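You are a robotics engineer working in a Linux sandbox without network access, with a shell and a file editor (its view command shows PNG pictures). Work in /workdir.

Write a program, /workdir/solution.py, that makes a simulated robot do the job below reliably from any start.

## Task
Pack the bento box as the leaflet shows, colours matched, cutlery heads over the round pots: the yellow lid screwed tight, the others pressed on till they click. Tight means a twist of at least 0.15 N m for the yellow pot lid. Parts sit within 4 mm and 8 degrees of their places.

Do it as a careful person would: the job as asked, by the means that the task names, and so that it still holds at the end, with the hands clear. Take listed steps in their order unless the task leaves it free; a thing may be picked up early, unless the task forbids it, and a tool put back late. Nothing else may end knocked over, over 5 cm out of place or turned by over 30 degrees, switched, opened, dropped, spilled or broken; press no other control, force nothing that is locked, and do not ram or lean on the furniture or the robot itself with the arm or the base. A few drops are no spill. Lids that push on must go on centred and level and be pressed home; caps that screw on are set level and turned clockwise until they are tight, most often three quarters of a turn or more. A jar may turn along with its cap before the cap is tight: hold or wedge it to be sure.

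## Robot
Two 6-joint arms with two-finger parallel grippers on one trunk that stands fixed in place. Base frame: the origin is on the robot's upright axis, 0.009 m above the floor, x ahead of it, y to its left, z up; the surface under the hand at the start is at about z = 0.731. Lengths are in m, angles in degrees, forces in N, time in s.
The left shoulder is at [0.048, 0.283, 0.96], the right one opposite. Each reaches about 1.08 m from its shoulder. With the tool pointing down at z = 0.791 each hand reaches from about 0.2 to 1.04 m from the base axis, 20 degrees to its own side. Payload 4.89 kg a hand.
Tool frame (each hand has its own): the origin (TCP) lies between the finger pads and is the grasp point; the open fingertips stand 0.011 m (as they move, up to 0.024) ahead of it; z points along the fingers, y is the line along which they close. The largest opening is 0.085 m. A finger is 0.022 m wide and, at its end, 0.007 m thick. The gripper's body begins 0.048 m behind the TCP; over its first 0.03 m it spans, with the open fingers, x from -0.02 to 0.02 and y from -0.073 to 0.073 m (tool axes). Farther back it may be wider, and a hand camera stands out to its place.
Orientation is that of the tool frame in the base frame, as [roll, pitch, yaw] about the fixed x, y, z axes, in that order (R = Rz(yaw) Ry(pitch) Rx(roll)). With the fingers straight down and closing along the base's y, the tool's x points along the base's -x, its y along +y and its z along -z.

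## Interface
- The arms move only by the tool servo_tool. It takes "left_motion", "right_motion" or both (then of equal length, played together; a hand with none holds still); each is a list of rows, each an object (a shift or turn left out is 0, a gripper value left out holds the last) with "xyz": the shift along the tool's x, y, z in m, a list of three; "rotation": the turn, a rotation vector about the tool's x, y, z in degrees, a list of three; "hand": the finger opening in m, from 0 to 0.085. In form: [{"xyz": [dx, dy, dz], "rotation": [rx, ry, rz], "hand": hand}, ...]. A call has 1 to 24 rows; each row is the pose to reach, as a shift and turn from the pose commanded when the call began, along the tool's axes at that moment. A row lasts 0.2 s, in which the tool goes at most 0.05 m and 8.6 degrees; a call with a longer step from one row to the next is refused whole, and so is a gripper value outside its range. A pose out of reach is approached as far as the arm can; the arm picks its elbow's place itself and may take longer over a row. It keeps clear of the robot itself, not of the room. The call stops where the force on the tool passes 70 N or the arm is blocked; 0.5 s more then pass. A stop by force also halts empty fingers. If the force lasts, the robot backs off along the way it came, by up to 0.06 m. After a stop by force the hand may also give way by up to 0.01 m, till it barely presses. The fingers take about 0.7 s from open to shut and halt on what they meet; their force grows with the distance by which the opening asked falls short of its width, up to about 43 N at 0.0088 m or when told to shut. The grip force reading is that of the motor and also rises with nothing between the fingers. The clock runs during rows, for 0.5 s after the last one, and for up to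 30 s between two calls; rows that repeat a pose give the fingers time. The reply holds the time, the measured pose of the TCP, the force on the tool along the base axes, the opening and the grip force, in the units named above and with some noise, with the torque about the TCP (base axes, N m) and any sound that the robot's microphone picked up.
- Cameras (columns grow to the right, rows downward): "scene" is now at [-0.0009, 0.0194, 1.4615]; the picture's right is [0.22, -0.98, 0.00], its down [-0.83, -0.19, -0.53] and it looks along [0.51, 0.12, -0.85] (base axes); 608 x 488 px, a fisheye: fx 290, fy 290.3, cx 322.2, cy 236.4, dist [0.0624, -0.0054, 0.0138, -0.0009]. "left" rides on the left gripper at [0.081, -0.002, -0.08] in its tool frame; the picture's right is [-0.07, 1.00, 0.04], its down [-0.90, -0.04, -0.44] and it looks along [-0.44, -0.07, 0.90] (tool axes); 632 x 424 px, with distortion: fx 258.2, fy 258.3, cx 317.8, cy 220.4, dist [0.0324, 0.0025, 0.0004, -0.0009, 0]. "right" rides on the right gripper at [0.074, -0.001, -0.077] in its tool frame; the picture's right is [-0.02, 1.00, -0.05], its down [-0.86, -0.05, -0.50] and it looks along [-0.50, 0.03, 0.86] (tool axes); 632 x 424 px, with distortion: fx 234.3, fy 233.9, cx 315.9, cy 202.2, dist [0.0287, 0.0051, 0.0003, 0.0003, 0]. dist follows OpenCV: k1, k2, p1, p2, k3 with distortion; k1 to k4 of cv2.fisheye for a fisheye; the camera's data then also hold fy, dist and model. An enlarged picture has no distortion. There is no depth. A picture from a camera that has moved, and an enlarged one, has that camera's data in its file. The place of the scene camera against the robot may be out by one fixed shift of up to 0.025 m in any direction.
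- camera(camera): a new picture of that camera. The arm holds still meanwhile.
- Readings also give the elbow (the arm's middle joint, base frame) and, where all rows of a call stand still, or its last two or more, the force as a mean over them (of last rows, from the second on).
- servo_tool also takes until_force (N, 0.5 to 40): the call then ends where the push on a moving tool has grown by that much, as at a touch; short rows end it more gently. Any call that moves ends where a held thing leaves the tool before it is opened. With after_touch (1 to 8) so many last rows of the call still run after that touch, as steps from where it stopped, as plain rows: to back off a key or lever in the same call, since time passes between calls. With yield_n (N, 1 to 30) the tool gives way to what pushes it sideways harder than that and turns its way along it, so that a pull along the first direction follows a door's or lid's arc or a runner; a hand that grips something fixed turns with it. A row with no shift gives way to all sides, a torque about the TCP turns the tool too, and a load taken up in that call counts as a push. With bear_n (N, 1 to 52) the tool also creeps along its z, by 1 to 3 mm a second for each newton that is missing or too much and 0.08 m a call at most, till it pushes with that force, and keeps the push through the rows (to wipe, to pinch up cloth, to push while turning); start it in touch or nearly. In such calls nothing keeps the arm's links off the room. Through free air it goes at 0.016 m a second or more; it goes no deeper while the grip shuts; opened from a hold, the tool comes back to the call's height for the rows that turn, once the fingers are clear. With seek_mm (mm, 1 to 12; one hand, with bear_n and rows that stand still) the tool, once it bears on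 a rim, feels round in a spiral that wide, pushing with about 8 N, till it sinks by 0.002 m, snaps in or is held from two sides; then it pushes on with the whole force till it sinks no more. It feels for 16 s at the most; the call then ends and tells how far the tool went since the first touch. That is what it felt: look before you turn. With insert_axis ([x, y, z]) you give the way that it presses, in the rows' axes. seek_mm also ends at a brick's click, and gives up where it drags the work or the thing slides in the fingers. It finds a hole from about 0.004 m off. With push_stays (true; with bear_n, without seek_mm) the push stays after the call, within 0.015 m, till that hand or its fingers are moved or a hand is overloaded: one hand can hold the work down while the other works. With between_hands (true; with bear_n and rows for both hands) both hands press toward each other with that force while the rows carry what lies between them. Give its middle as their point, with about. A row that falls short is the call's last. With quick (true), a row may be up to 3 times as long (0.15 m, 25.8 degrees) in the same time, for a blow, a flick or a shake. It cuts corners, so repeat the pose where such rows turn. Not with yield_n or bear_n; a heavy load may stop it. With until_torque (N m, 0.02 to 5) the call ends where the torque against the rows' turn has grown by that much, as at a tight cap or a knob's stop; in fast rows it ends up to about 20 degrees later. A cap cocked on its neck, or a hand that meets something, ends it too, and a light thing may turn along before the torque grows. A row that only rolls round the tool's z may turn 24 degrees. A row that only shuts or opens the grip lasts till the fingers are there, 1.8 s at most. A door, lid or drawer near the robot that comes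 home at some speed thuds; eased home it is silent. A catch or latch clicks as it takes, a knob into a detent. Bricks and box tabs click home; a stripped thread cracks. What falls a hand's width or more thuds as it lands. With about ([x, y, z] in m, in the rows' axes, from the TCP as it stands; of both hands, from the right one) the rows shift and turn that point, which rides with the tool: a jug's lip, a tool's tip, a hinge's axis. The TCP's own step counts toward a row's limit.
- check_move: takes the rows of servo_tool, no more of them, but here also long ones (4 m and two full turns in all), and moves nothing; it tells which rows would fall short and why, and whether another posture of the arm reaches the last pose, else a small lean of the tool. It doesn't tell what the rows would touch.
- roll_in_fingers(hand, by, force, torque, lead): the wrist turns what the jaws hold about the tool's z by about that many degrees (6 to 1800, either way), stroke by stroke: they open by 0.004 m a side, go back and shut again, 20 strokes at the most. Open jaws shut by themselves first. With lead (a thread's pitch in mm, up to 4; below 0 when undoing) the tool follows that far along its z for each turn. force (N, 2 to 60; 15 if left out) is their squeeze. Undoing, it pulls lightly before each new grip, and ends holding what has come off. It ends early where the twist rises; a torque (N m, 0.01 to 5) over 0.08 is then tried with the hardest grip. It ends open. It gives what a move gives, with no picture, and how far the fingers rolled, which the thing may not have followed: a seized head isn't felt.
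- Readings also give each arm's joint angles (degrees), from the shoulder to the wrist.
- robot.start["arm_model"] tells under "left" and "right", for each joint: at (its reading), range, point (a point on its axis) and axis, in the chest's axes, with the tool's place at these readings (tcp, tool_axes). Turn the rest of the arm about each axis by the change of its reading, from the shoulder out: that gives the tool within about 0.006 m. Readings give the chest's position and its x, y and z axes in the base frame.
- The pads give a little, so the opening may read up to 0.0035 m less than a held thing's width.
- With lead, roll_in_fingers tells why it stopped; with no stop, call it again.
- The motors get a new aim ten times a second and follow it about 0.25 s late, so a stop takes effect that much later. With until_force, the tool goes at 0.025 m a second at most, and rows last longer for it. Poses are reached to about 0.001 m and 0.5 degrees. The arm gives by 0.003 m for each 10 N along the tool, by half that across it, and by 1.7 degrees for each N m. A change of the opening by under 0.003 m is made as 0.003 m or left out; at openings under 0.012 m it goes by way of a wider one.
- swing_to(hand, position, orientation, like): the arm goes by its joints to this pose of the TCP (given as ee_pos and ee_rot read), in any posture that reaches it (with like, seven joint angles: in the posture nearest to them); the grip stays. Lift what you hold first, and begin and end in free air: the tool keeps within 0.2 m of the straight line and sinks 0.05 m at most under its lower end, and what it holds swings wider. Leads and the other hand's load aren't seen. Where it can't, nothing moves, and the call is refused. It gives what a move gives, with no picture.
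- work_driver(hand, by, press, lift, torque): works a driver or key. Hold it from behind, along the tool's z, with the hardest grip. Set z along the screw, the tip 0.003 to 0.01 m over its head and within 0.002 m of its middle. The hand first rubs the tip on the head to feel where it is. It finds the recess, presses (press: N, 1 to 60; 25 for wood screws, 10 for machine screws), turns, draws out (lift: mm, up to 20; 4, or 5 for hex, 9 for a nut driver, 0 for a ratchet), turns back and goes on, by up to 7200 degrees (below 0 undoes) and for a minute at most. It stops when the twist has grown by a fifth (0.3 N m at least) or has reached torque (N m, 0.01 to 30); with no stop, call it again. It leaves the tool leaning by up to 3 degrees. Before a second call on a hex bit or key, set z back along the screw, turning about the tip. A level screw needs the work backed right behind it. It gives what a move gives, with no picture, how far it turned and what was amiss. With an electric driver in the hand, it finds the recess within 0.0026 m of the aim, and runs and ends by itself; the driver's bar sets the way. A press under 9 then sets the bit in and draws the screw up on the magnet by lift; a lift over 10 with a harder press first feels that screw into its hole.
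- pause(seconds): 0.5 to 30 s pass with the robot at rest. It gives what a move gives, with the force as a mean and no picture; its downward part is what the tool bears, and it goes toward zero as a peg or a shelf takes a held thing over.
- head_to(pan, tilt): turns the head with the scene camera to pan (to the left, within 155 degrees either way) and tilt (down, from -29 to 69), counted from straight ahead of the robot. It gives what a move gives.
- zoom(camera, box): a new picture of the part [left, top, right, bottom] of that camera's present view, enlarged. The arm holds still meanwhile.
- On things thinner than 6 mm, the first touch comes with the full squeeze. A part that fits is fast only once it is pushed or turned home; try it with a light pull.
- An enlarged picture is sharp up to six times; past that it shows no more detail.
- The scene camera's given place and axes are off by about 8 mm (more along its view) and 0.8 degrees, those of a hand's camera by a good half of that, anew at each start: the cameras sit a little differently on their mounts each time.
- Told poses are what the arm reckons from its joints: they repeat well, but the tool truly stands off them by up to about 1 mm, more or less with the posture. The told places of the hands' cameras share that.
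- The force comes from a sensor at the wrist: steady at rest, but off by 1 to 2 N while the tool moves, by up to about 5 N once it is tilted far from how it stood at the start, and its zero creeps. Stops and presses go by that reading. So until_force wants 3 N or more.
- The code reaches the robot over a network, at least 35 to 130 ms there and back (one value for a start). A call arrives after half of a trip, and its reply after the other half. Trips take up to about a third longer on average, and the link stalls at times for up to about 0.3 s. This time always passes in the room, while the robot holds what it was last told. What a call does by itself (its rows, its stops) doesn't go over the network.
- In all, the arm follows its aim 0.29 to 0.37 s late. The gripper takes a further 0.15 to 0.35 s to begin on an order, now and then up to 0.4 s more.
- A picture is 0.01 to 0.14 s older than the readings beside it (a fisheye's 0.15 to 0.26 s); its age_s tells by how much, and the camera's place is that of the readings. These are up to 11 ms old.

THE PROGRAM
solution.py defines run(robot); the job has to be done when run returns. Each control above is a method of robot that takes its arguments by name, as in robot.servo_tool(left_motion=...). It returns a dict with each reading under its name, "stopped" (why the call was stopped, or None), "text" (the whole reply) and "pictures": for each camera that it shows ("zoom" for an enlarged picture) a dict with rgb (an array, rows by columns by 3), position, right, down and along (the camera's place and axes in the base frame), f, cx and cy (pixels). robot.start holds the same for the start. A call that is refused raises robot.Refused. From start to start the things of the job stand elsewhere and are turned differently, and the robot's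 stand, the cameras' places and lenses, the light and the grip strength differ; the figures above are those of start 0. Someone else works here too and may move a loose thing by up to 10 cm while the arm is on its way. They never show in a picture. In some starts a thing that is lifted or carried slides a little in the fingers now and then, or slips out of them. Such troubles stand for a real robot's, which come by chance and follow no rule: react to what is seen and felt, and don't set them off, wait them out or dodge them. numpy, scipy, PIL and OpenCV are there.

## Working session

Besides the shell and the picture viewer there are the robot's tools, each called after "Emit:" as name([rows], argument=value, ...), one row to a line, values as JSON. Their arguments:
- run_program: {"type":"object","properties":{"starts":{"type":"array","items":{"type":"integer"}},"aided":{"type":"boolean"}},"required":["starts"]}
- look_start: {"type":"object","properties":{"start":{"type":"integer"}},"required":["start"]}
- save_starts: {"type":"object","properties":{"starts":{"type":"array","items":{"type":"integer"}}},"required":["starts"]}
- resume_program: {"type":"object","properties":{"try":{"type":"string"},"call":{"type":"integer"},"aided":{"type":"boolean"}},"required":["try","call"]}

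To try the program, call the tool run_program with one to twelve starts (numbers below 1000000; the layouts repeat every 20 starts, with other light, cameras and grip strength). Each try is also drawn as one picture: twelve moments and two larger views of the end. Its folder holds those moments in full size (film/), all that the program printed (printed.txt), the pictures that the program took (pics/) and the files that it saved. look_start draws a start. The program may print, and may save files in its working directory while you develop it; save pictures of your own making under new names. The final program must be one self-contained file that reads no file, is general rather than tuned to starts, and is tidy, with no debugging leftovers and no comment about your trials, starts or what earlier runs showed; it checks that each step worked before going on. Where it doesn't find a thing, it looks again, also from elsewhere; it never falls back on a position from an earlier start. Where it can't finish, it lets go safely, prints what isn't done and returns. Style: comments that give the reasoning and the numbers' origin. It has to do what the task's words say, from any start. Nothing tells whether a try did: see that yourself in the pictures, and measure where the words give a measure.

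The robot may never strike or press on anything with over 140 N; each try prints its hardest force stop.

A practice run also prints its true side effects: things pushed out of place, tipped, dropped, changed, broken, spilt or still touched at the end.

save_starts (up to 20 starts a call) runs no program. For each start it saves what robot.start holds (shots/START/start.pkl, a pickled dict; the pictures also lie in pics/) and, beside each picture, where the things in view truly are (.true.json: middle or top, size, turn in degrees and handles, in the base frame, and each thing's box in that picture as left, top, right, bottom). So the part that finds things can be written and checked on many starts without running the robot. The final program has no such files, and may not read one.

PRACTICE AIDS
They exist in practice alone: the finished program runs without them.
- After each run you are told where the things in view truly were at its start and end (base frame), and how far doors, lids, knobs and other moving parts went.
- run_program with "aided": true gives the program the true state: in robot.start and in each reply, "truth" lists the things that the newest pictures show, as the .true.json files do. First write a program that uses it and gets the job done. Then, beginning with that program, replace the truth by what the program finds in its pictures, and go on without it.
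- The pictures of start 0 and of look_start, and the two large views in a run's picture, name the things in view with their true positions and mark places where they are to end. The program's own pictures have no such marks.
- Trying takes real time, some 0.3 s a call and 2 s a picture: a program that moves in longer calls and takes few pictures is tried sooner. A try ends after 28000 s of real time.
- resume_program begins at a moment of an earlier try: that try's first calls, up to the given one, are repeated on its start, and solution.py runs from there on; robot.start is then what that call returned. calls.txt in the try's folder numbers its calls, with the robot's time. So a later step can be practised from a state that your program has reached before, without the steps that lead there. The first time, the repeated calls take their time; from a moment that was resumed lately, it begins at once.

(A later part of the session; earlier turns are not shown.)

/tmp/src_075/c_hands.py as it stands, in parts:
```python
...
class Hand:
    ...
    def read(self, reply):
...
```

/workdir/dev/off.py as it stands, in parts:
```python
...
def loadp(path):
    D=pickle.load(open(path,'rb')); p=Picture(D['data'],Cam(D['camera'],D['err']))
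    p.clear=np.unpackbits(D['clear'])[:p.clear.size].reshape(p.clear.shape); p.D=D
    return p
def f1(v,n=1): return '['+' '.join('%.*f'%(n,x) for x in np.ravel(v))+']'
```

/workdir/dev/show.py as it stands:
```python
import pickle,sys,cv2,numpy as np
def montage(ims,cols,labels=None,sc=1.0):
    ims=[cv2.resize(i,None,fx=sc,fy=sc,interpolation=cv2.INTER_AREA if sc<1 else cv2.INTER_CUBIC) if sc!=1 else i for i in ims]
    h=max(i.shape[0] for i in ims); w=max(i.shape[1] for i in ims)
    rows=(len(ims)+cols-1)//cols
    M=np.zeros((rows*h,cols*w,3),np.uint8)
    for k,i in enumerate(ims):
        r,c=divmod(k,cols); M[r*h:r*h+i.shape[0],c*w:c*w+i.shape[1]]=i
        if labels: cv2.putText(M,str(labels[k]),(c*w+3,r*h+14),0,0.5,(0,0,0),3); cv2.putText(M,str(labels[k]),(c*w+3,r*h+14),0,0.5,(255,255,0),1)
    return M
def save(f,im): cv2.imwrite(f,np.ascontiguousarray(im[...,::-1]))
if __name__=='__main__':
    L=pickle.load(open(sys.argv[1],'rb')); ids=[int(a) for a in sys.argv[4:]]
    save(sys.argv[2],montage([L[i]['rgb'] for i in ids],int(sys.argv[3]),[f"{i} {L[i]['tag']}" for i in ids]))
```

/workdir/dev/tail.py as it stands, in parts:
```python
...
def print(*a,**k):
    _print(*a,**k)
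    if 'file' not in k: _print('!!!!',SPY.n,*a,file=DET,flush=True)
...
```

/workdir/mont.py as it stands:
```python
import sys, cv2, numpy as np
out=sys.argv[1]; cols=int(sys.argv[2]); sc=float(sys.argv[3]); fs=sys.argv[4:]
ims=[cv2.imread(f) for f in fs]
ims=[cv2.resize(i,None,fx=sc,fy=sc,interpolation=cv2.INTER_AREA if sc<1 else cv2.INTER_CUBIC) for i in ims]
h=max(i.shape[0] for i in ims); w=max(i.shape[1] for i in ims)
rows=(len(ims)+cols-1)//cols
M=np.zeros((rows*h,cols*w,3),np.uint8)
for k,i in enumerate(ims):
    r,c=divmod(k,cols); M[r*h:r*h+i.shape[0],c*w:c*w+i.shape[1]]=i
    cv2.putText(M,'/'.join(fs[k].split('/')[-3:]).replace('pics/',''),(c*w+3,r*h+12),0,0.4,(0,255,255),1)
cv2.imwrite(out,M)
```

```bash
cd /workdir && sed -n 400,760p src/e_job.py; cat src/f_run.py
```

```text
        yaw 'like', else the one with the camera on the robot's side."""
        turns = (0,) if SHAPES[name].symmetry == 360 else (0, 180)
        place = self.box @ self.place_of(name)
        goals = [place @ pose_of(yaw=turn) @ inverse(held) for turn in turns]
        return min(goals, key=lambda goal: (abs(hand.wrist(goal)) > WRIST_RANGE,
                                            abs(wrap(yaw_of(goal) - (like or 0)))))

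    def find_box(self, hand, tool, aside=0.0, cover=None):
        """Measure the box with the tool at this height and turn.  The camera sees little behind
        itself, so it goes over the near wall.  cover: what the hand holds, in the tool's frame."""
        for enough in (0.7, 0.45):
            back = abs((inverse(self.box) @ tool)[:2, 0]) @ BOX_HALF * self.mm - hand.mount[0, 3]
            station = pose_of((*(self.box - tool)[:2, 3], 0)) @ tool
            hand.travel(station @ pose_of((back - 0.005, aside, 0)), station[2, 3])
            picture = hand.look(self.hull(BOX, self.box, 15), cover=cover)
            pose, support = fit_pose(BOX, self.scale, [picture], self.box, (2, 2, 0.3), (0, 0, 2))
            if support > enough:
                self.note_box(pose)
                return picture
            self.spot_box([hand.look(cover=cover),
                           self.head_picture(self.hull(BOX, self.box, 120))])
        raise Setback('the box is not where it was')

    def sight_held(self, hand, name, held):
        """The part's pose in the hand.  It may have slid down between the pads, less likely in
        any other way, so a move is believed only where it fits the picture that much better."""
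        shape = SHAPES[name]
        picture = hand.look(self.hull(shape, hand.pose @ held, 14))

        def fit(along, drop, free_along, free_drop):
            guess = hand.pose @ pose_of((along * MM, 0, drop * MM)) @ held
            return fit_pose(shape, self.scale, [picture], guess, (free_along, 0.4, free_drop),
                            (0.1, free_along / 8, 0.2 if shape.symmetry else 0), pivot=hand.pose)

        def merit(entry):
            move = inverse(hand.pose) @ entry[0] @ inverse(held)
            along, _, drop = move[:3, 3] / MM
            return entry[1] - 0.03 * (abs(along) + tilt_of(move) + max(-drop, 0.2 * drop))

        fits = [fit(0, 0, 0.5, 0.2)] + [fit(0, drop, 0.2, 5) for drop in (0, 5, 10, 15)]
        fits += [fit(along, 4, 5, 5) for along in (0, -6, 6)]
        pose, support = max(fits, key=merit)
        if support < FOUND:
            raise Setback(f'the {name} is not seen in the fingers')
        return inverse(hand.pose) @ pose

    def remeasure(self, name, pictures, shift):
        """Update the pose of a packed part that may have shifted (mm, along and across it)."""
        shape = RIBS if name == 'ice pack' else SHAPES[name].without_foot()
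        self.hide_packed(pictures)
        pose, support = fit_pose(shape, self.scale, pictures, self.box @ self.packed[name],
                                 (*shift, 0), (0, 0, 1 if shape.symmetry else 0), 3.0)
        if support > LIKELY:
            self.packed[name] = inverse(self.box) @ pose

    def sight(self, hand, name, held):
        """From over the rim, measure the box, what the part goes on, and the held part."""
        part, cover = PARTS[name], self.hull(SHAPES[name], held, 4)
        pictures = [self.find_box(hand, self.over(self.goal_for(hand, name, held), name, held),
                                  part.aside[1], cover)]
        if name == 'divider':
            self.remeasure('ice pack', pictures, (1.5, 0))
        elif part.on != 'box':
            hover = self.over(self.goal_for(hand, name, held, yaw_of(hand.pose)), name, held)
            hand.move(hover @ pose_of((*part.aside, 0)))
            base = self.hull(SHAPES[part.on], self.box @ self.packed[part.on], 12)
            pictures.append(hand.look(base, cover=cover))
            # The hand hides all that would tell where the rest lies lengthwise.
            self.remeasure(part.on, pictures, (0 if name in LANES else 1, 1))
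        return self.sight_held(hand, name, held)

    def lower(self, hand, goal, part, nudges, seek=False, slid=0.0):
        """Lower the held part until it stands.  If it catches on its guides, it is lifted and
        tried a little aside, or with seek slid about on them.  Returns whether it stands at the
        right depth.  slid: how far it seems to have slid down in the fingers, which is unsure."""
        def height():       # the pads give by 0.1 mm a newton
            return hand.position[2] - goal[2, 3] + 0.1 * MM * hand.force[2]

        def set_down(tool):
            hand.feel(raised(tool, beyond - 1.5 * MM), step=1.5 * MM)
            if proud < height() < proud + 2.5 * MM:     # it may just hang askew in the fingers
                hand.bear(8)

        proud, beyond = part.proud * self.mm + slid / 5, -3.5 * MM - slid
        # A finger's sloping back may brush the box's rim on the way, which stops the first call.
        hand.feel(raised(goal, part.entry * self.mm + 3 * MM), step=4 * MM)
        set_down(goal)
        if seek and height() > proud:
            hand.bear(8, seek_mm=4)
        for nudge in nudges:
            if height() > proud:
                hand.relax()
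                hand.move(raised(hand.aim, 3 * MM), raised(goal @ nudge, height() + 4 * MM))
                set_down(goal @ nudge)
        return beyond < height() <= proud and np.linalg.norm(turn_between(goal, hand.pose)) < 4

    def box_is_there(self, hand, name, held):
        """Whether the box has stood still while the hand went down into it."""
        picture = hand.look(cover=self.hull(SHAPES[name], held))
        self.hide_packed([picture])
        return any(fit_pose(shape, self.scale, [picture], self.box, (2, 2, 0.3), (0, 0, 2))[1]
                   > LIKELY for shape in (BOX, DOTS))

    def off_the_wall(self, name, goal, held):
        """A finger is 13 mm thick, and a tub's lid leaves a nominal 12.4 mm to the box's wall.  So
        the hand leans inward, about the lid's inner edge; once let go, the lid drops level."""
        inward = np.sign((self.box - goal)[:3, 3] @ goal[:3, 1])
        lean = 2.3 * max(0, 13.3 - 12.4 * self.scale)
        edge = (0, inward * SHAPES[name].half[1] * self.mm, held[2, 3])
        return goal @ pivoted(edge, (inward * lean, 0, 0))

    def nudges(self, name, goal):
        """A divider's outer end enters its slot first, so it is first swung about that end."""
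        if name != 'divider':
            return NUDGES
        place = self.place_of(name)
        end = (np.sign(place[0, 3]) * SHAPES[name].half[0] * self.mm, 0, 0)
        end = apply(inverse(goal) @ self.box @ place, end)
        return [pivoted(end, (0, 0, turn)) for turn in (-0.5, 0.5)] + NUDGES

    def set_in(self, hand, name, held):
        """Bring the held part into its place; the fingers stay shut."""
        part = PARTS[name]
        cramped, depth = part.on.endswith('tub'), held[2, 3]
        for attempt in range(3):
            held = self.sight(hand, name, held)
            if held[2, 3] < depth + 2 * MM:     # the picture tells depth only to within 2 mm
                held[2, 3] = depth
            goal = self.goal_for(hand, name, held, yaw_of(hand.pose))
            if cramped:
                goal = self.off_the_wall(name, goal, held)
            hover = self.over(goal, name, held)
            hand.move(hover, step=0.02)
            # A part that has slid in the fingers also stops high, so it is soon looked at again.
            # Seeking can swivel a long part in the fingers, so there it comes last.
            if self.lower(hand, goal, part, self.nudges(name, goal)[:None if attempt else 4],
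                          seek=attempt >= (0 if cramped else 1 if 'lid' in name else 2),
                          slid=held[2, 3] - depth):
                if apart(hand.pose, goal) > 3 * MM:     # seeking drags the light box along
                    self.box[:2, 3] += (hand.pose - goal)[:2, 3]
                on_floor = part.places[0][2] == FLOOR   # where the depth is right anywhere
                if attempt or not on_floor or self.box_is_there(hand, name, held):
                    return
            hand.move(raised(hand.aim, 0.01), hover, step=0.008)
        raise Setback(f'the {name} does not go in')

    def put_down(self, hand, name, tool):
        """Set the held part down with the tool at this pose or, failing that, where it is."""
        above = raised(tool, self.carry_height(name) - self.table)
        try:
            hand.travel(self.before_leaflet(above, SHAPES[name].half), above[2, 3] + 0.02)
            hand.move(above)
            self.lower(hand, tool, PARTS[name], NUDGES)
        except Setback:
            if self.grips(hand, name):
                hand.holding = None
                hand.feel(at_height(hand.aim, tool[2, 3]))

    def set_aside(self, hand, name, held, place):
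        """Part with what the hand holds, if it still does; at that place if it can."""
        if self.grips(hand, name):
            self.put_down(hand, name, place @ inverse(held))
        below = hand.pose @ held
        self.let_go(hand, name)
        self.loose.append((upright(name), pose_of((*below[:2, 3], place[2, 3]), yaw_of(below))))

    def free_place(self, hand, name, pose, held):
        """Where a part that was taken at pose can stand upright, with room for it and the hand."""
        def standing(x, y):
            # Where the hand will lean far, it leans outward, so that the wrist's links stay high.
            sideways = hand.heading(np.array((x, y + 0.22 * hand.sign))) + 90 - 90 * hand.sign
            return pose_of((x, y, self.table), sideways if tilt_of(pose) > 45 else yaw_of(pose))

        def merit(place):
            tool = place @ inverse(held)
            gap = min(self.gap(name, pose, place), self.room(tool, 0.085, pose),
                      self.leaflet_gap(self.hull(SHAPES[name], place)), 0.025)
            return (gap - 0.02 * apart(place, pose) - (abs(hand.wrist(tool)) > WRIST_RANGE)
                    - (not 0.32 < hand.distance(tool) < (FLIPPED_REACH if hand.flipped else REACH)))

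        return max((standing(x, hand.sign * y) for x in np.arange(0.32, 0.72, 0.02)
                    for y in np.arange(0, 0.43, 0.02)), key=merit)

    def let_go(self, hand, name):
        """Open by the gripper's least step, as there is little room in the box."""
        hand.holding = None
        hand.relax()
        width = PARTS[name].width * self.mm
        for play in (3, 5.5, 8):        # a finger may halt on the box's wall
            hand.fingers(max(width + play * MM, 0.014))
            if hand.opening > width + 1.2 * MM:
                break
        self.withdraw(hand)

    def withdraw(self, hand):
        if hand.position[2] < self.clear_height + 0.02:
            hand.move(backed(hand.aim, 0.015), step=0.004)
            hand.rise(max(0.01, self.clear_height - hand.position[2]))

    def lean_on(self, hand, name, yaw):
        """Set the shut fingertips on the middle of a lid.  Returns how high the lid stands.  A lid
        that hangs on the rim by an edge is slid about until it drops level."""
        part, pose = PARTS[name], self.box @ self.place_of(name)
        goal = tool_pose(pose[:3, 3] + (part.top * self.mm + tip_reach(0)) * UP, yaw)
        hand.move(at_height(goal, hand.position[2]))
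        if hand.opening > 2 * MM:
            hand.fingers(0)
        for spiral in (3, 5, None):
            if not hand.feel(raised(goal, 0.008), step=5 * MM):
                hand.feel(raised(goal, -0.004), step=1.5 * MM)
            height = hand.position[2] - goal[2, 3]
            if -2.5 * MM < height < (part.proud + 0.5) * self.mm:
                return height
            if not (spiral and 0 < height < (part.entry + 3) * self.mm):
                raise Setback(f'the {name} does not lie true')
            hand.bear(8, seek_mm=spiral)
            hand.lift_off()

    def press_home(self, hand, name, clicks):
        """Press until the lid has clicked, or at least has sunk as it does then.  Push fits take
        up to 45 N."""
        height = self.lean_on(hand, name, yaw_of(hand.pose))
        for force in (15, 30, 52):
            hand.bear(force)
            if hand.clicks > clicks:
                break
        hand.lift_off()
        if hand.clicks == clicks:
            sunk = height - self.lean_on(hand, name, yaw_of(hand.pose))
            hand.lift_off()
            if sunk < 0.9 * MM:
                raise Setback(f'the {name} does not click')

    def screw_tight(self, hand):
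        """There is no room to hold the pot, so it is wedged by pressing it on the box's floor.
        A grip slides at 25 N, too little for that, so the fingertips turn the lid from on top.
        Each newton holds the pot with about 0.006 N m."""
        def stroke(force, torque):
            heights.append(self.lean_on(hand, 'yellow lid', 72))
            stopped = hand.screw(144, force, torque)
            hand.lift_off()
            return stopped

        heights = []
        if not (any(stroke(30, 0.12) and heights[-1] < 2.5 * MM for _ in range(8))
                and any(stroke(52, torque) for torque in (0.24, 0.24, 0.21, 0.18, 0.16))):
            raise Setback('the yellow lid does not get tight')

    def rides_on_stop(self, shape, picture, pose):
        """Whether a piece of cutlery lies with its head on the lane's stop, which is 6 mm high."""
        tipped, _ = fit_pose(shape, self.scale, [picture], pose, (2, 2, 0), (0, 3, 2),
                             pivot=pose @ self.in_frame(-shape.half[0], 0, 0))
        return 2 * shape.half[0] * tipped[2, 0] > 3 or apart(tipped, pose) > 3 * MM

    def inspect(self, hand, name):
        """Check in a picture that the part is in its place, and note its exact pose."""
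        shape, place = SHAPES[name].without_foot(), self.place_of(name)
        enough = 0.45 if name in ('ice pack', 'divider', *LANES) else 0.65     # guides shade these
        for side, turn in enumerate((0, 90)):
            above = tool_pose((*hand.position[:2], self.clear_height + 0.03),
                              yaw_of(self.box @ place) + turn)
            # Cutlery is looked at from its handle's end, all else from the robot's side.
            if abs(hand.wrist(above)) > WRIST_RANGE if name in LANES else abs(yaw_of(above)) > 90:
                above = above @ pose_of(yaw=180)
            hand.travel(above, above[2, 3], opening=0.085)
            pictures = [] if name == 'box lid' else [self.find_box(hand, above)]
            above[:2, 3] = (self.box @ place)[:2, 3]
            back = shape.half[side] * self.mm - hand.mount[0, 3] - 0.012    # camera over its end
            hand.move(above @ pose_of((back, 0, 0)))
            pictures.append(hand.look(self.hull(shape, self.box @ place, 12)))
            pose, support = fit_pose(shape, self.scale, pictures[-1:], self.box @ place, (2, 2, 0),
                                     (0, 0, 2 if shape.symmetry else 0), 3.0)
            if support < enough or colour_match(shape, self.scale, pictures[-1], pose) < FOUND:
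                continue
            if name in LANES:
                if self.rides_on_stop(shape, pictures[-1], pose):
                    break
                for picture in pictures:        # the rest may have slid along with it
                    picture.hide(self.hull(shape, pose, 1.5))
                self.remeasure('cutlery rest', pictures, (2, 2))
            if apart(pose, self.box @ self.place_of(name)) < 3.5 * MM:
                self.packed[name] = inverse(self.box) @ pose
                return
        self.loose.append((name, self.box @ place))
        raise Setback(f'the {name} is not seen in its place')

    def bring_in(self, hand, name, pose):
        """Carry the part, which is gripped at pose, to its place and let go of it."""
        held = inverse(hand.pose) @ pose
        squared = inverse(tool_pose(hand.position, yaw_of(hand.pose))) @ pose
        squared[1, 3], squared[:3, :3] = 0, squared[:3, :3].round()     # as the pads leave it
        fallback = pose
        try:
            self.lift(hand, upright(name), pose)
            if name.startswith(('flat', 'overturned')):
                hand, held = self.hand_over(hand, name, held)
                name, pose = upright(name), hand.parking @ held
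                fallback = self.free_place(hand, name, pose, held)
                self.park(hand)
            elif hand.flipped or tilt_of(pose) > 3:
                fallback = self.free_place(hand, upright(name), pose, held)
            if fallback is not pose:    # such grasps are of no use at the box
                raise Setback(f'the {name} has to be set down for another grasp')
            self.set_in(hand, name, squared)
            if name == 'yellow lid':    # the fingers keep it level until its thread has caught
                hand.screw(48, 8, 0.15)
        except Setback:
            self.set_aside(hand, name, held, fallback)
            raise
        self.let_go(hand, name)

    def pack_one(self):
        """Pack one part of the present step."""
        name, pose, grasp, picture = self.approach()
        hand, clicks = grasp[1], grasp[1].clicks
        # A lid that already lies on its tub leaves no room for a grip, and needs none.
        if not (name in self.to_do[0] and PARTS[name].on.endswith('tub')
                and apart(pose, self.box @ self.place_of(name)) < 10 * MM):
            self.bring_in(hand, name, self.take(name, pose, grasp, picture))
        if name == 'yellow lid':
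            self.screw_tight(hand)
        elif name.endswith('lid'):
            self.press_home(hand, name, clicks)
        if name.endswith('lid') and hand.clicks > clicks:       # it can be nowhere but home
            self.packed[name] = self.place_of(name)
        else:
            self.inspect(hand, name)
        self.to_do[0].remove(name)
        self.to_do = [step for step in self.to_do if step]

    def pack(self):
        setbacks = 0
        while self.to_do:
            try:
                self.pack_one()
                setbacks = 0
            except Setback as setback:
                setbacks += 1
                if setbacks == PATIENCE:
                    raise
                print(f'{setback}; trying again')
                for hand in self.hands:
                    self.withdraw(hand)
                if setbacks % 3 == 0:       # so that everything is looked for afresh
                    self.loose = []


def run(robot):
    packer = Packer(robot)
    try:
        packer.set_up()
        packer.pack()
        print('The bento box is packed and shut.')
    except (Setback, robot.Refused) as reason:
        print(f"Giving up: {reason}.  Not done: {', '.join(sum(packer.to_do, []))}.")
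    for hand in packer.hands:
        try:
            packer.park(hand)
        except (Setback, robot.Refused) as reason:
            print(f'The {hand.side} hand is not parked: {reason}.')
```

```bash
cd /workdir && cat runs/075_start229/detail.txt | head -40; python3 mont.py /tmp/m.png 3 0.7 runs/075_start229/pics/000_left.png runs/075_start229/pics/000_right.png runs/075_start229/pics/000_scene.png runs/075_start229/pics/009_zoom.png runs/075_start229/pics/016_zoom.png runs/075_start229/pics/026_zoom.png
```

```text
1 l move<travel<park 14  p [450.2 420.0 1130.0] [-179.9 0.1 -180.0] F [0.1 0.2 -0.6] T [-0.03 0.00 -0.03] w 85.2/0 
2 r move<travel<park 8  p [449.5 -419.7 1130.0] [-180.0 0.0 180.0] F [0.0 0.0 0.3] T [0.00 0.00 0.01] w 85.2/0 
6 l move<travel<spot_dots 20  p [649.6 -95.1 974.7] [-179.9 0.0 -180.0] F [-0.7 0.5 -0.2] T [-0.07 -0.09 -0.01] w 85.2/0 
!!!! 7 the box is not where it seemed to be; looking again
8 l move<travel<park 20  p [450.0 419.8 1130.4] [-179.9 0.1 -180.0] F [-0.1 0.6 -0.8] T [-0.07 -0.01 -0.04] w 85.2/0 
12 l move<travel<spot_dots 20  p [649.1 -94.8 974.6] [-179.9 0.0 179.9] F [0.1 0.6 -0.8] T [-0.08 0.02 -0.01] w 85.2/0 
!!!! 13 the box is not where it seemed to be; looking again
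14 l move<travel<spot_dots 12  p [655.9 205.0 975.0] [-179.9 0.1 -180.0] F [-0.2 0.4 -0.7] T [-0.05 -0.06 0.00] w 85.2/0 
!!!! 15 the box is not where it seemed to be; looking again
16 l move<travel<park 13  p [450.3 419.8 1130.5] [-179.9 0.1 179.9] F [-0.4 0.4 -0.1] T [-0.06 -0.06 0.00] w 85.2/0 
20 l move<travel<spot_dots 20  p [649.6 -94.5 974.4] [179.8 -0.1 180.0] F [-0.1 0.4 -0.5] T [-0.06 -0.04 -0.02] w 85.2/0 
!!!! 21 the box is not where it seemed to be; looking again
22 l move<travel<spot_dots 12  p [655.1 205.6 974.5] [179.9 0.0 180.0] F [-0.1 0.0 0.2] T [-0.02 -0.02 0.00] w 85.2/0 
!!!! 23 the box is not where it seemed to be; looking again
24 l move<travel<spot_dots 11  p [510.1 0.0 974.7] [179.9 -0.1 180.0] F [-0.3 0.8 -0.3] T [-0.13 -0.05 -0.02] w 85.2/0 
!!!! 25 the box is not where it seemed to be; looking again
26 l move<travel<spot_dots 9  p [510.1 200.2 975.1] [179.9 0.0 180.0] F [-0.4 0.8 -0.1] T [-0.09 -0.04 -0.01] w 85.2/0 
!!!! 27 the box is not where it seemed to be; looking again
28 l move<travel<spot_dots 15  p [510.0 -200.2 974.6] [179.8 -0.1 180.0] F [0.4 1.4 0.0] T [-0.21 0.06 0.00] w 85.2/0 
!!!! 29 the box is not where it seemed to be; looking again
30 l move<travel<spot_dots 11  p [670.0 0.4 975.0] [179.9 0.0 180.0] F [-0.5 -0.1 0.3] T [0.00 -0.06 0.00] w 85.2/0 
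!!!! 31 the box is not where it seemed to be; looking again
32 l move<travel<spot_dots 9  p [670.1 200.1 974.4] [179.9 0.0 180.0] F [-0.3 0.2 -0.2] T [-0.05 -0.04 -0.02] w 85.2/0 
!!!! 33 the box is not where it seemed to be; looking again
34 l move<travel<spot_dots 15  p [669.8 -200.3 975.3] [179.9 -0.1 180.0] F [-0.2 1.0 0.2] T [-0.14 -0.02 -0.02] w 85.2/0 
!!!! 35 the box is not where it seemed to be; looking again
!!!! 35 gave up: the empty box was not found
!!!! 37 left: [['ice pack'], ['divider', 'divider'], ['lettuce tub', 'mince tub', 'salsa pot', 'dressing pot'], ['green lid', 'brown lid', 'red lid', 'yellow lid'], ['cutlery rest'], ['spoon', 'fork'], ['box lid']] calls 37 cpu 1
```

View /tmp/m.png

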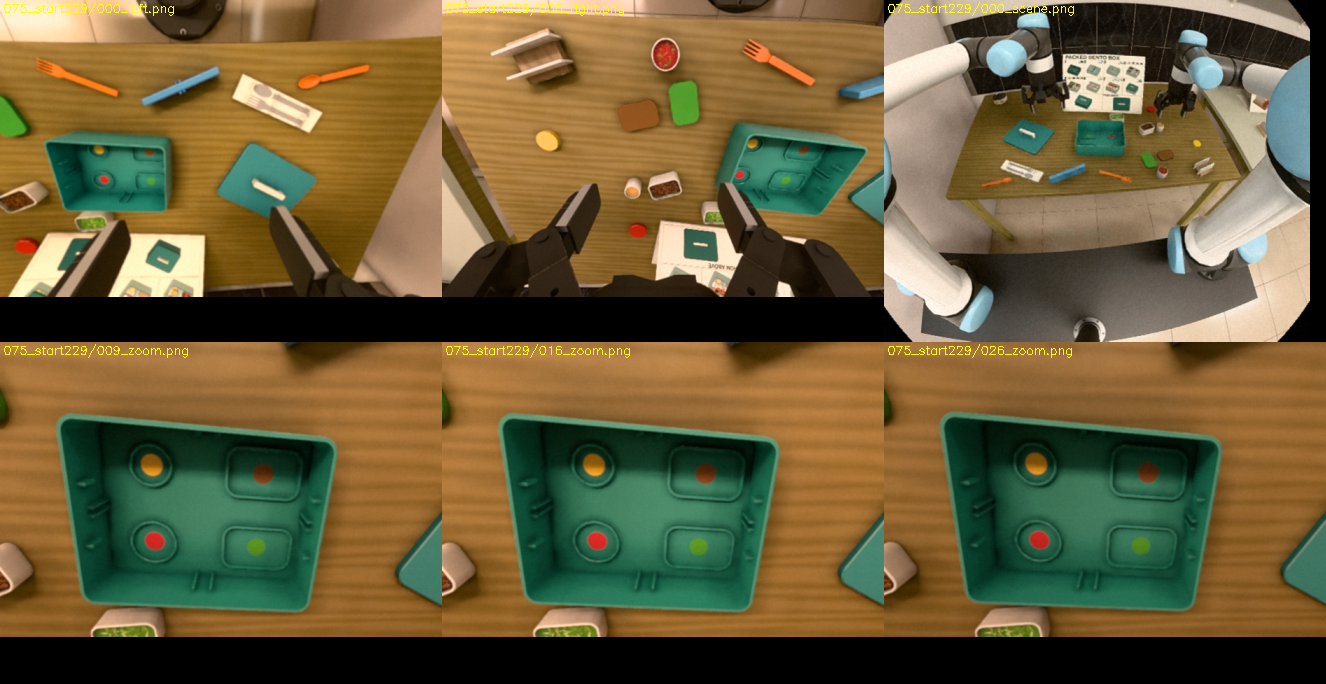

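```bash
cd /workdir && cat > /tmp/h.py <<'E'
exec(open('/workdir/dev/off.py').read())
p=loadp('/workdir/runs/075_start229/dbg/007.pkl')
print(p.D.keys(), p.rgb.shape)
hsv=cv2.cvtColor(p.smooth,cv2.COLOR_RGB2HSV)
k=1/0.7
for n,(u,v) in dict(yellow=(152,465-342),red=(154,541-342),green=(256,547-342),brown=(263,473-342),floor=(205,520-342),floor2=(200,460-342),white=(130,612-342),table=(380,430-342)).items():
    print(n,f1(hsv[int(v*k),int(u*k)],2),f1(p.smooth[int(v*k),int(u*k)],2))
E
python3 /tmp/h.py; ls dev; cat dev/build.sh; cat dev/final.sh
```

```text
dict_keys(['data', 'clear', 'camera', 'err', 'truth', 'fits']) (421, 632, 3)
yellow [36.78 0.93 0.54] [0.54 0.35 0.04]
red [1.46 0.84 0.83] [0.83 0.15 0.13]
green [89.42 0.78 0.57] [0.35 0.57 0.12]
brown [24.91 0.86 0.32] [0.32 0.16 0.04]
floor [148.73 0.46 0.52] [0.28 0.52 0.40]
floor2 [145.78 0.69 0.20] [0.06 0.20 0.12]
white [25.70 0.39 0.62] [0.62 0.48 0.38]
table [31.71 0.67 0.66] [0.66 0.45 0.22]
ask.py
base0.py
base1.py
brown.py
build.sh
cfg.json
check.py
check2.py
colors.py
cols.py
cut.py
dims.py
ed.py
expo.py
fall.py
fall2.py
final.sh
fp.py
fpc.py
heights.py
held.py
ik2.py
k.sh
last.py
leaf.py
leaf2.py
leaf3.py
leaf4.py
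leaf5.py
leaf6.py
letgo.py
levels.py
m1.py
m2.py
m3.py
m4.py
m5.py
m6.py
m7.py
miss.py
off.py
pitch.py
recog.py
refit.py
rest.py
s.sh
shots.py
show.py
slips.py
st199
sum.py
surv.py
surv1.py
surv2.py
surv3.py
surv4.py
t1.py
t2.py
t3.py
tail.py
tail_survey.py
tell.py
tell2.py
there.py
torq.py
two.py
v.sh
w2.py
w3.py
w4.py
w5.py
w6.py
wall.py
x1.py
x2.py
x3.py
x4.py
x_a.py
x_d.py
x_drag.py
x_f.py
x_n.py
x_o.py
x_p.py
x_s.py
x_setup.py
x_stop.py
cd /workdir && cat src/[a-e]_*.py dev/tail.py > solution.py && python3 -m py_compile solution.py
cd /workdir && cat src/[a-f]_*.py > solution.py && python3 -m py_compile solution.py
```

```bash
cd /workdir && cat dev/cols.py; echo ------; cat dev/recog.py; echo ------; cat dev/fp.py; echo -----; cat dev/tail.py; ls runs | wc -l; du -sh runs; df -h /workdir | tail -1; nproc
```

```text
exec(open('/workdir/dev/off.py').read())
res={}; cams={}
for f in sorted(glob.glob('/workdir/runs/02[0-9]_start*/dbg/*.pkl')):
    D=pickle.load(open(f,'rb'))
    best={}
    for n,s,po,su in D['fits']:
        if su>best.get(n,(0,0,0.8))[2]: best[n]=(s,po,su)
    if not best: continue
    if D['camera']!='scene':
        n=max(best,key=lambda n:best[n][2])
    p=loadp(f)
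    for n,(s,po,su) in best.items():
        sh=SHAPES.get(n,BOX if n=='box' else None)
        if sh is None: continue
        if D['truth']:
            TN={'spoon':'travel spoon','fork':'travel fork','green lid':'green tub lid','brown lid':'brown tub lid','red lid':'red pot lid','yellow lid':'yellow pot lid','box lid':'bento lid','box':'bento box'}
            if not any(t['name']==TN.get(n,n) and np.linalg.norm(np.array(t['centre'][:2])-po[:2,3])<0.015 for t in D['truth']): continue
        else: continue
        c,pts=sh.patches[0]; px=p.project(apply(sized(po,s),pts)); ok=p.shows(px)
        if ok.sum()<3: continue
        rgb=np.median(sample(p.smooth,px)[ok],0); hsv=cv2.cvtColor(rgb[None,None].astype(np.float32),cv2.COLOR_RGB2HSV)[0,0]
        hsv[0]=wrap(hsv[0]-COLOURS[c][0])+COLOURS[c][0]
        res.setdefault(n,[]).append((*hsv,colour_match(sh,s,p,po),f[14:].replace('_start','_').replace('/dbg/',':')[:-4]))
        if n=='box': cams.setdefault((f.split('/')[3],D['camera']),[]).append(hsv)
pickle.dump(res,open('/workdir/tmp/cols.pkl','wb'))
for n,r in res.items():
    a=np.array([x[:4] for x in r]); c=(SHAPES.get(n,BOX)).patches[0][0]
    print('%-13s %4d h %s s %s v %s match %s'%(n,len(a),f1(np.percentile(a[:,0],(0,3,50,97,100)),0),f1(np.percentile(a[:,1],(0,3,50,100)),2),f1(np.percentile(a[:,2],(0,3,50,97,100)),2),f1(np.percentile(a[:,3],(0,3)),2)),COLOURS[c],r[a[:,3].argmin()][4])
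v=sorted((round(float(np.median(np.array(h)[:,2])),2),k[0][-7:],k[1]) for k,h in cams.items() if k[1]!='scene'); print(v[:4],v[-8:])
------
exec(open('/workdir/dev/off.py').read())
import re,os,types,multiprocessing as mp
def one(d):
    try:
        L=open(d+'/detail.txt').read(); st=sorted(int(f[:-4]) for f in os.listdir(d+'/state'))[0]
    except Exception: return []
    S=pickle.load(open(f'{d}/state/{st}.pkl','rb'))
    w=Packer(types.SimpleNamespace(start=S['start'])); w.__dict__.update(S['d']); w.packed={}; w.disproved=[]
    out=[]
    for m in re.finditer(r' (\d+) (?:search|fit|askew) .*\n== approach ([a-z ]+) \[(\S+) (\S+) (\S+)\] (\S+)',L):
        name=m[2]; po=pose_of([float(m[k])/1000 for k in (3,4,5)],float(m[6]))
        w.to_do=[s for i,s in enumerate(STEPS) if any(upright(name) in t for t in STEPS[:i+1])]
        try: p=loadp(f'{d}/dbg/{int(m[1]):03d}.pkl')
        except Exception: continue
        r=w.recognise(p,po,0.016,[po[2,3]]); r=r and r[1:]
        out.append((d[5:],m[1],name,r and r[0],r and round(1000*apart(r[1],po),1)))
    return out
cv2.setNumThreads(1)
R=sum(mp.Pool(2).map(one,sorted(sum((glob.glob(f'runs/{a}_start*') for a in sys.argv[1:]),[])),1),[])
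print(len(R))
for r in R:
    if r[2]!=r[3] or r[4]>1.5 or r[2]!=upright(r[2]): print(r)
------
# recognise() on hand pictures where the level search fails: old against new
import sys
exec(open('/workdir/dev/off.py').read().replace('/workdir/src',sys.argv[1]))
import re,os,types,multiprocessing as mp
TN={'spoon':'travel spoon','fork':'travel fork','green lid':'green tub lid','brown lid':'brown tub lid','red lid':'red pot lid','yellow lid':'yellow pot lid','box lid':'bento lid'}
def one(d):
    try:
        L=open(d+'/detail.txt').read(); sts=sorted(int(f[:-4]) for f in os.listdir(d+'/state'))
    except Exception: return []
    out=[]
    ns=[int(m[1])+k for m in re.finditer(r'^(\d+) [lr] \S*travel<(?:approach|sweep|look_about)',L,re.M) for k in (1,2)]
    for n in sorted(set(ns)):
        if not os.path.exists(f'{d}/dbg/{n:03d}.pkl') or n<=sts[0]: continue
        qs=[float(m[1]) for m in re.finditer(r' %d search [a-z ]+ \[(\S+?)[ \]]'%n,L)]
        if qs and max(qs)>0.55: continue
        S=pickle.load(open(f'{d}/state/{max(s for s in sts if s<n)}.pkl','rb'))
        w=Packer(types.SimpleNamespace(start=S['start'])); w.__dict__.update(S['d']); w.disproved=[]
        p=loadp(f'{d}/dbg/{n:03d}.pkl')
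        if p.camera.name=='scene' or not w.to_do: continue
        c=p.pose[:3,3]+p.pose[:3,2]*(w.table-p.pose[2,3])/p.pose[2,2]
        t=time.process_time(); r=w.recognise(p,pose_of(c),0.13,[w.stand_height(w.to_do[0][0])]); t=time.process_time()-t
        out.append((d[5:],n,t,r,w.scale,w.table))
    return out
cv2.setNumThreads(1)
R=sum(mp.Pool(2).map(one,sorted(sum((glob.glob(f'runs/{a}_start*') for a in sys.argv[3:]),[])),1),[])
pickle.dump(R,open(sys.argv[2],'wb')); print(len(R),'mean t %.1f max %.1f'%(np.mean([r[2] for r in R]),max(r[2] for r in R)),sum(r[3] is not None for r in R))
-----


# ------------------------------------------------------------------ development wrapper
import pickle, time, os, traceback, json
CFG={}
DET=open('detail.txt','w')
def det(*a): print(*a,file=DET,flush=True)
def f1(v,n=1): return '['+' '.join('%.*f'%(n,x) for x in np.ravel(v))+']'
class Spy:
    def __init__(s,robot): s.r=robot; s.n=0; s.start=robot.start; s.Refused=robot.Refused; s.truth=None
    def __getattr__(s,name):
        if name.startswith('__'): raise AttributeError(name)
        def call(**kw):
            rep=getattr(s.r,name)(**kw); s.n+=1
            if rep.get('truth'): s.truth=rep['truth']
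            if name=='swing_to': det(s.n,'swing',kw['hand'],f1(kw['position'],3),'like',f1(kw['like'],0),'got',f1(rep[kw['hand']+'_joint angles'],0),rep['stopped'])
            if name=='servo_tool':
                side='left' if 'left_motion' in kw else 'right'; rows=kw[side+'_motion']
                import inspect as I
                who='<'.join(f.function for f in I.stack(0)[2:8] if f.function not in ('follow','play','send','pack_one','pack','run','w','<module>','_run_code','_run_module_as_main'))
                extra=[l for l in rep['text'].split('\n') if not l.startswith(('clock','left_','right_','chest','head pan','left joints','right joints'))]
                det(s.n,side[0],who,len(rows),{k:v for k,v in kw.items() if 'motion' not in k} or '','p',f1(np.array(rep[side+'_ee_pos'])*1000),f1(rep[side+'_ee_rot']),'F',f1(rep[side+'_wrist_force']),'T',f1(rep[side+'_wrist_torque'],2),'w %.1f/%.0f'%(rep[side+'_gripper_width']*1000,rep[side+'_finger_force']),' | '.join(l[:18] if 'as much as was asked' in l else l[:CFG.get('txt',200)] for l in extra))
            return rep
        return call
SPY=None; PICS=[]
_pi=Picture.__init__
def pi(self,data,camera):
    _pi(self,data,camera); self.n=SPY.n; self.data=data; self.fits=[]; self.truth=SPY.truth; PICS.append(self)
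    flush(6)
Picture.__init__=pi
def flush(keep):
    os.makedirs('dbg',exist_ok=True)
    while len(PICS)>keep:
        p=PICS.pop(0)
        im=p.data['rgb'].copy(); im[p.clear==0]=im[p.clear==0]*0.7+30
        best={}
        for name,shape,scale,pose,sup in p.fits:
            if sup>=best.get(name,(0,0,0,0.3))[3]: best[name]=(shape,scale,pose,sup)
        for k,(name,(shape,scale,pose,sup)) in enumerate(best.items()):
            T=inverse(p.pose)@sized(pose,scale); pts,ac,c=shape.outline(inverse(T)[:3,3])
            for u,v in p.pixels(apply(T,pts[c])):
                if abs(u)<5000 and abs(v)<5000: cv2.circle(im,(int(u*16),int(v*16)),18,(255,0,255),-1,cv2.LINE_AA,4)
            cv2.putText(im,'%s %.2f'%(name,sup),(3,30+14*k),0,0.45,(255,255,0),1)
        cv2.imwrite('dbg/%03d.jpg'%p.n,im[...,::-1])
        pickle.dump(dict(data=p.data,clear=np.packbits(p.clear),camera=p.camera.name,err=p.camera.error,truth=p.truth,fits=[(n,sc,po,su) for n,sh,sc,po,su in p.fits]),open('dbg/%03d.pkl'%p.n,'wb'))
_fp=fit_pose
def fit_pose(shape,scale,pictures,pose,shift,turn,*a,**k):
    r=_fp(shape,scale,pictures,pose,shift,turn,*a,**k)
    name=next((n for n,s in list(SHAPES.items())+[('box',BOX),('ribs',RIBS)] if s.patches is shape.patches),getattr(shape,'name','other'))
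    for p in pictures: p.fits.append((name,shape,scale,r[0],r[1]))
    import sys
    f=sys._getframe(1); who=f.f_code.co_name
    if who=='fit_standing': who=f.f_back.f_code.co_name
    if who=='fit': who='search' if f.f_back.f_code.co_name=='search' or f.f_back.f_back.f_code.co_name=='search' else 'held'
    if who not in('search','fit_askew'):
        d=inverse(pose)@r[0]
        det('   ',pictures[0].n,'fit',who,name,'%.2f'%r[1],'d',f1(d[:3,3]*1000),f1(turn_between(pose,r[0])),'at',f1(r[0][:3,3]*1000),'%.1f'%yaw_of(r[0]))
    return r
_se=search
def search(shape,scale,picture,*a,**k):
    r=_se(shape,scale,picture,*a,**k)
    if picture.camera.name!='scene' and shape is not DOTS and r and r[0][0]>0.3:
        det('   ',picture.n,'search',next((n for n,s in SHAPES.items() if s is shape),'other'),f1([q for q,_ in r],2),f1(r[0][1][:3,3]*1000),'%.1f'%yaw_of(r[0][1]))
    return r
_fa=fit_askew
def fit_askew(shape,scale,picture,pose):
    r=_fa(shape,scale,picture,pose)
    if r[0]>0.55: det('   ',picture.n,'askew',next(n for n,s in SHAPES.items() if s is shape),'%.2f'%r[0],f1(r[1][:3,3]*1000),'tilt %.0f'%tilt_of(r[1]))
    return r
def wrapm(cls,name,fn):
    o=getattr(cls,name)
    def w(self,*a,**k):
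        r=o(self,*a,**k); fn(self,r,*a); return r
    setattr(cls,name,w)
def state(w):
    os.makedirs('state',exist_ok=True)
    d={k:v for k,v in w.__dict__.items() if k not in('robot','hands','head')}
    pickle.dump(dict(d=d,start=SPY.start,err=[c.error for c in (w.head,w.hands[0].camera,w.hands[1].camera)]),open('state/%d.pkl'%SPY.n,'wb'))
wrapm(Packer,'approach',lambda w,r:det('== approach',r[0],f1(r[1][:3,3]*1000),'%.1f'%yaw_of(r[1]),'merit %.1f'%(r[2][0]*1000),'room %.1f'%(1000*w.room(r[2][2],r[2][3],r[1]))))
wrapm(Packer,'lower',lambda w,r,hand,goal,*a:det('== lower',hand.holding,r,'off',f1(1000*apply(inverse(goal),hand.position)),f1(turn_between(goal,hand.pose))))
wrapm(Packer,'free_place',lambda w,r,*a:det('== free',f1(r[:3,3]*1000),'%.0f'%yaw_of(r)))
wrapm(Packer,'lean_on',lambda w,r,hand,name,yaw:det('== lean',name,'%.1f'%(1000*r)))
TN={'spoon':'travel spoon','fork':'travel fork','green lid':'green tub lid','brown lid':'brown tub lid','red lid':'red pot lid','yellow lid':'yellow pot lid','box lid':'bento lid'}
def truly(name,near):
    c=[t for t in SPY.truth or [] if t['name']==TN.get(name,name)]
    return min(c,key=lambda t:np.linalg.norm(np.array(t['centre'])-near)) if c else None
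def sh(w,r,hand,name,held):
    mid=(0,0,{'box lid':18.1}.get(name,SHAPES[name].height/2)*w.mm)
    a,b=apply(held,mid),apply(r,mid); t=truly(name,hand.position)
    det('== held',name,'seen',f1(1000*(b-a)),'tilt %.1f'%tilt_of(hand.pose@r),*(('true',f1(1000*(apply(inverse(hand.pose),t['centre'])-a)),t['tilt']) if t else ()))
wrapm(Packer,'sight_held',sh)
_print=print
def print(*a,**k):
    _print(*a,**k)
    if 'file' not in k: _print('!!!!',SPY.n,*a,file=DET,flush=True)
def done(w,r): state(w); det('==== state',SPY.n,'left',w.to_do[:1],'cpu %.0f'%time.process_time())
wrapm(Packer,'pack_one',done); wrapm(Packer,'set_up',done)
def run(robot):
    global SPY
    SPY=Spy(robot)
    resumed=robot.start.get('clock',1)>0
    if resumed:
        CFG.update(json.load(open('/workdir/dev/cfg.json'))); S=pickle.load(open(CFG['state'],'rb')); SPY.start=S['start']; n0=int(os.path.basename(CFG['state'])[:-4])
    w=Packer(SPY)
    try:
        if resumed:
            w.__dict__.update(S['d'])
            for c,e in zip((w.head,w.hands[0].camera,w.hands[1].camera),S['err']): c.error=e
            SPY.n=n0; rep=SPY.pause(seconds=0.5)
            for h in w.hands: h.read(rep)
        else:
            w.set_up()
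            det('leaflet',f1(w.leaflet[:2,3]*1000),yaw_of(w.leaflet),w.leaflet_half)
            det('scale %.4f table %.4f'%(w.scale,w.table),'; '.join('%s %s %d'%(n,f1(p[:2,3]*1000,0),yaw_of(p)) for n,p in w.loose))
        if resumed and CFG.get('exec'): exec(open(CFG['exec']).read(),dict(globals(),w=w))
        elif not os.path.exists('/workdir/dev/setup_only'): w.pack()
        for h in w.hands: w.park(h)
    except Setback as e:
        print('gave up:',e)
        for h in w.hands: h.look()
    except Exception:
        det(traceback.format_exc()); print(traceback.format_exc()[-120:])
    finally:
        flush(0); print('left:',w.to_do,'calls',SPY.n,'cpu %.0f'%time.process_time())
187
27G	runs
/dev/vda        252G   29G   53G  36% /
2
```

```bash
cd /workdir && python3 mont.py /tmp/m.png 4 0.5 $(ls runs/075_start229/pics/*_zoom.png | sed -n '1p;2p;9p;14p;15p;16p;17p;18p;19p;20p;21p;22p') && python3 - <<'E'
import glob,cv2,numpy as np
for f in sorted(glob.glob('/workdir/runs/075_start229/pics/*.png')):
    im=cv2.imread(f)[...,::-1]/255.
    m=im.reshape(-1,3).mean(0); l=(im**2.2).reshape(-1,3).mean(0)
    print(f[-14:],m.round(3),(m/m[1]).round(2),(l/l[1]).round(2))
E
```

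```text
s/000_left.png [0.549 0.454 0.255] [1.21 1.   0.56] [1.52 1.   0.43]
/000_right.png [0.519 0.419 0.251] [1.24 1.   0.6 ] [1.63 1.   0.42]
/000_scene.png [0.506 0.468 0.394] [1.08 1.   0.84] [1.17 1.   0.77]
s/004_zoom.png [0.534 0.472 0.336] [1.13 1.   0.71] [1.3  1.   0.59]
s/005_zoom.png [0.477 0.43  0.293] [1.11 1.   0.68] [1.31 1.   0.55]
s/006_zoom.png [0.471 0.405 0.289] [1.16 1.   0.71] [1.38 1.   0.59]
s/009_zoom.png [0.421 0.382 0.213] [1.1  1.   0.56] [1.59 1.   0.32]
s/011_zoom.png [0.534 0.472 0.336] [1.13 1.   0.71] [1.3  1.   0.59]
s/012_zoom.png [0.477 0.43  0.293] [1.11 1.   0.68] [1.31 1.   0.55]
s/014_zoom.png [0.471 0.405 0.289] [1.16 1.   0.71] [1.38 1.   0.59]
s/016_zoom.png [0.442 0.401 0.225] [1.1  1.   0.56] [1.58 1.   0.32]
s/019_zoom.png [0.508 0.409 0.24 ] [1.24 1.   0.59] [1.68 1.   0.42]
s/021_zoom.png [0.534 0.472 0.336] [1.13 1.   0.71] [1.3  1.   0.59]
s/022_zoom.png [0.477 0.43  0.293] [1.11 1.   0.68] [1.31 1.   0.55]
s/023_zoom.png [0.471 0.405 0.289] [1.16 1.   0.71] [1.38 1.   0.59]
s/026_zoom.png [0.389 0.353 0.195] [1.1  1.   0.55] [1.59 1.   0.31]
s/028_zoom.png [0.547 0.445 0.262] [1.23 1.   0.59] [1.63 1.   0.42]
s/031_zoom.png [0.598 0.475 0.284] [1.26 1.   0.6 ] [1.72 1.   0.41]
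s/033_zoom.png [0.534 0.386 0.219] [1.38 1.   0.57] [2.  1.  0.4]
s/036_zoom.png [0.542 0.415 0.226] [1.31 1.   0.54] [1.9  1.   0.33]
s/038_zoom.png [0.4   0.38  0.223] [1.05 1.   0.59] [1.42 1.   0.37]
s/041_zoom.png [0.541 0.442 0.258] [1.22 1.   0.58] [1.63 1.   0.41]
s/043_zoom.png [0.406 0.372 0.201] [1.09 1.   0.54] [1.52 1.   0.3 ]
s/044_zoom.png [0.503 0.405 0.228] [1.24 1.   0.56] [1.71 1.   0.38]
s/045_zoom.png [0.52  0.425 0.293] [1.22 1.   0.69] [1.52 1.   0.56]
```

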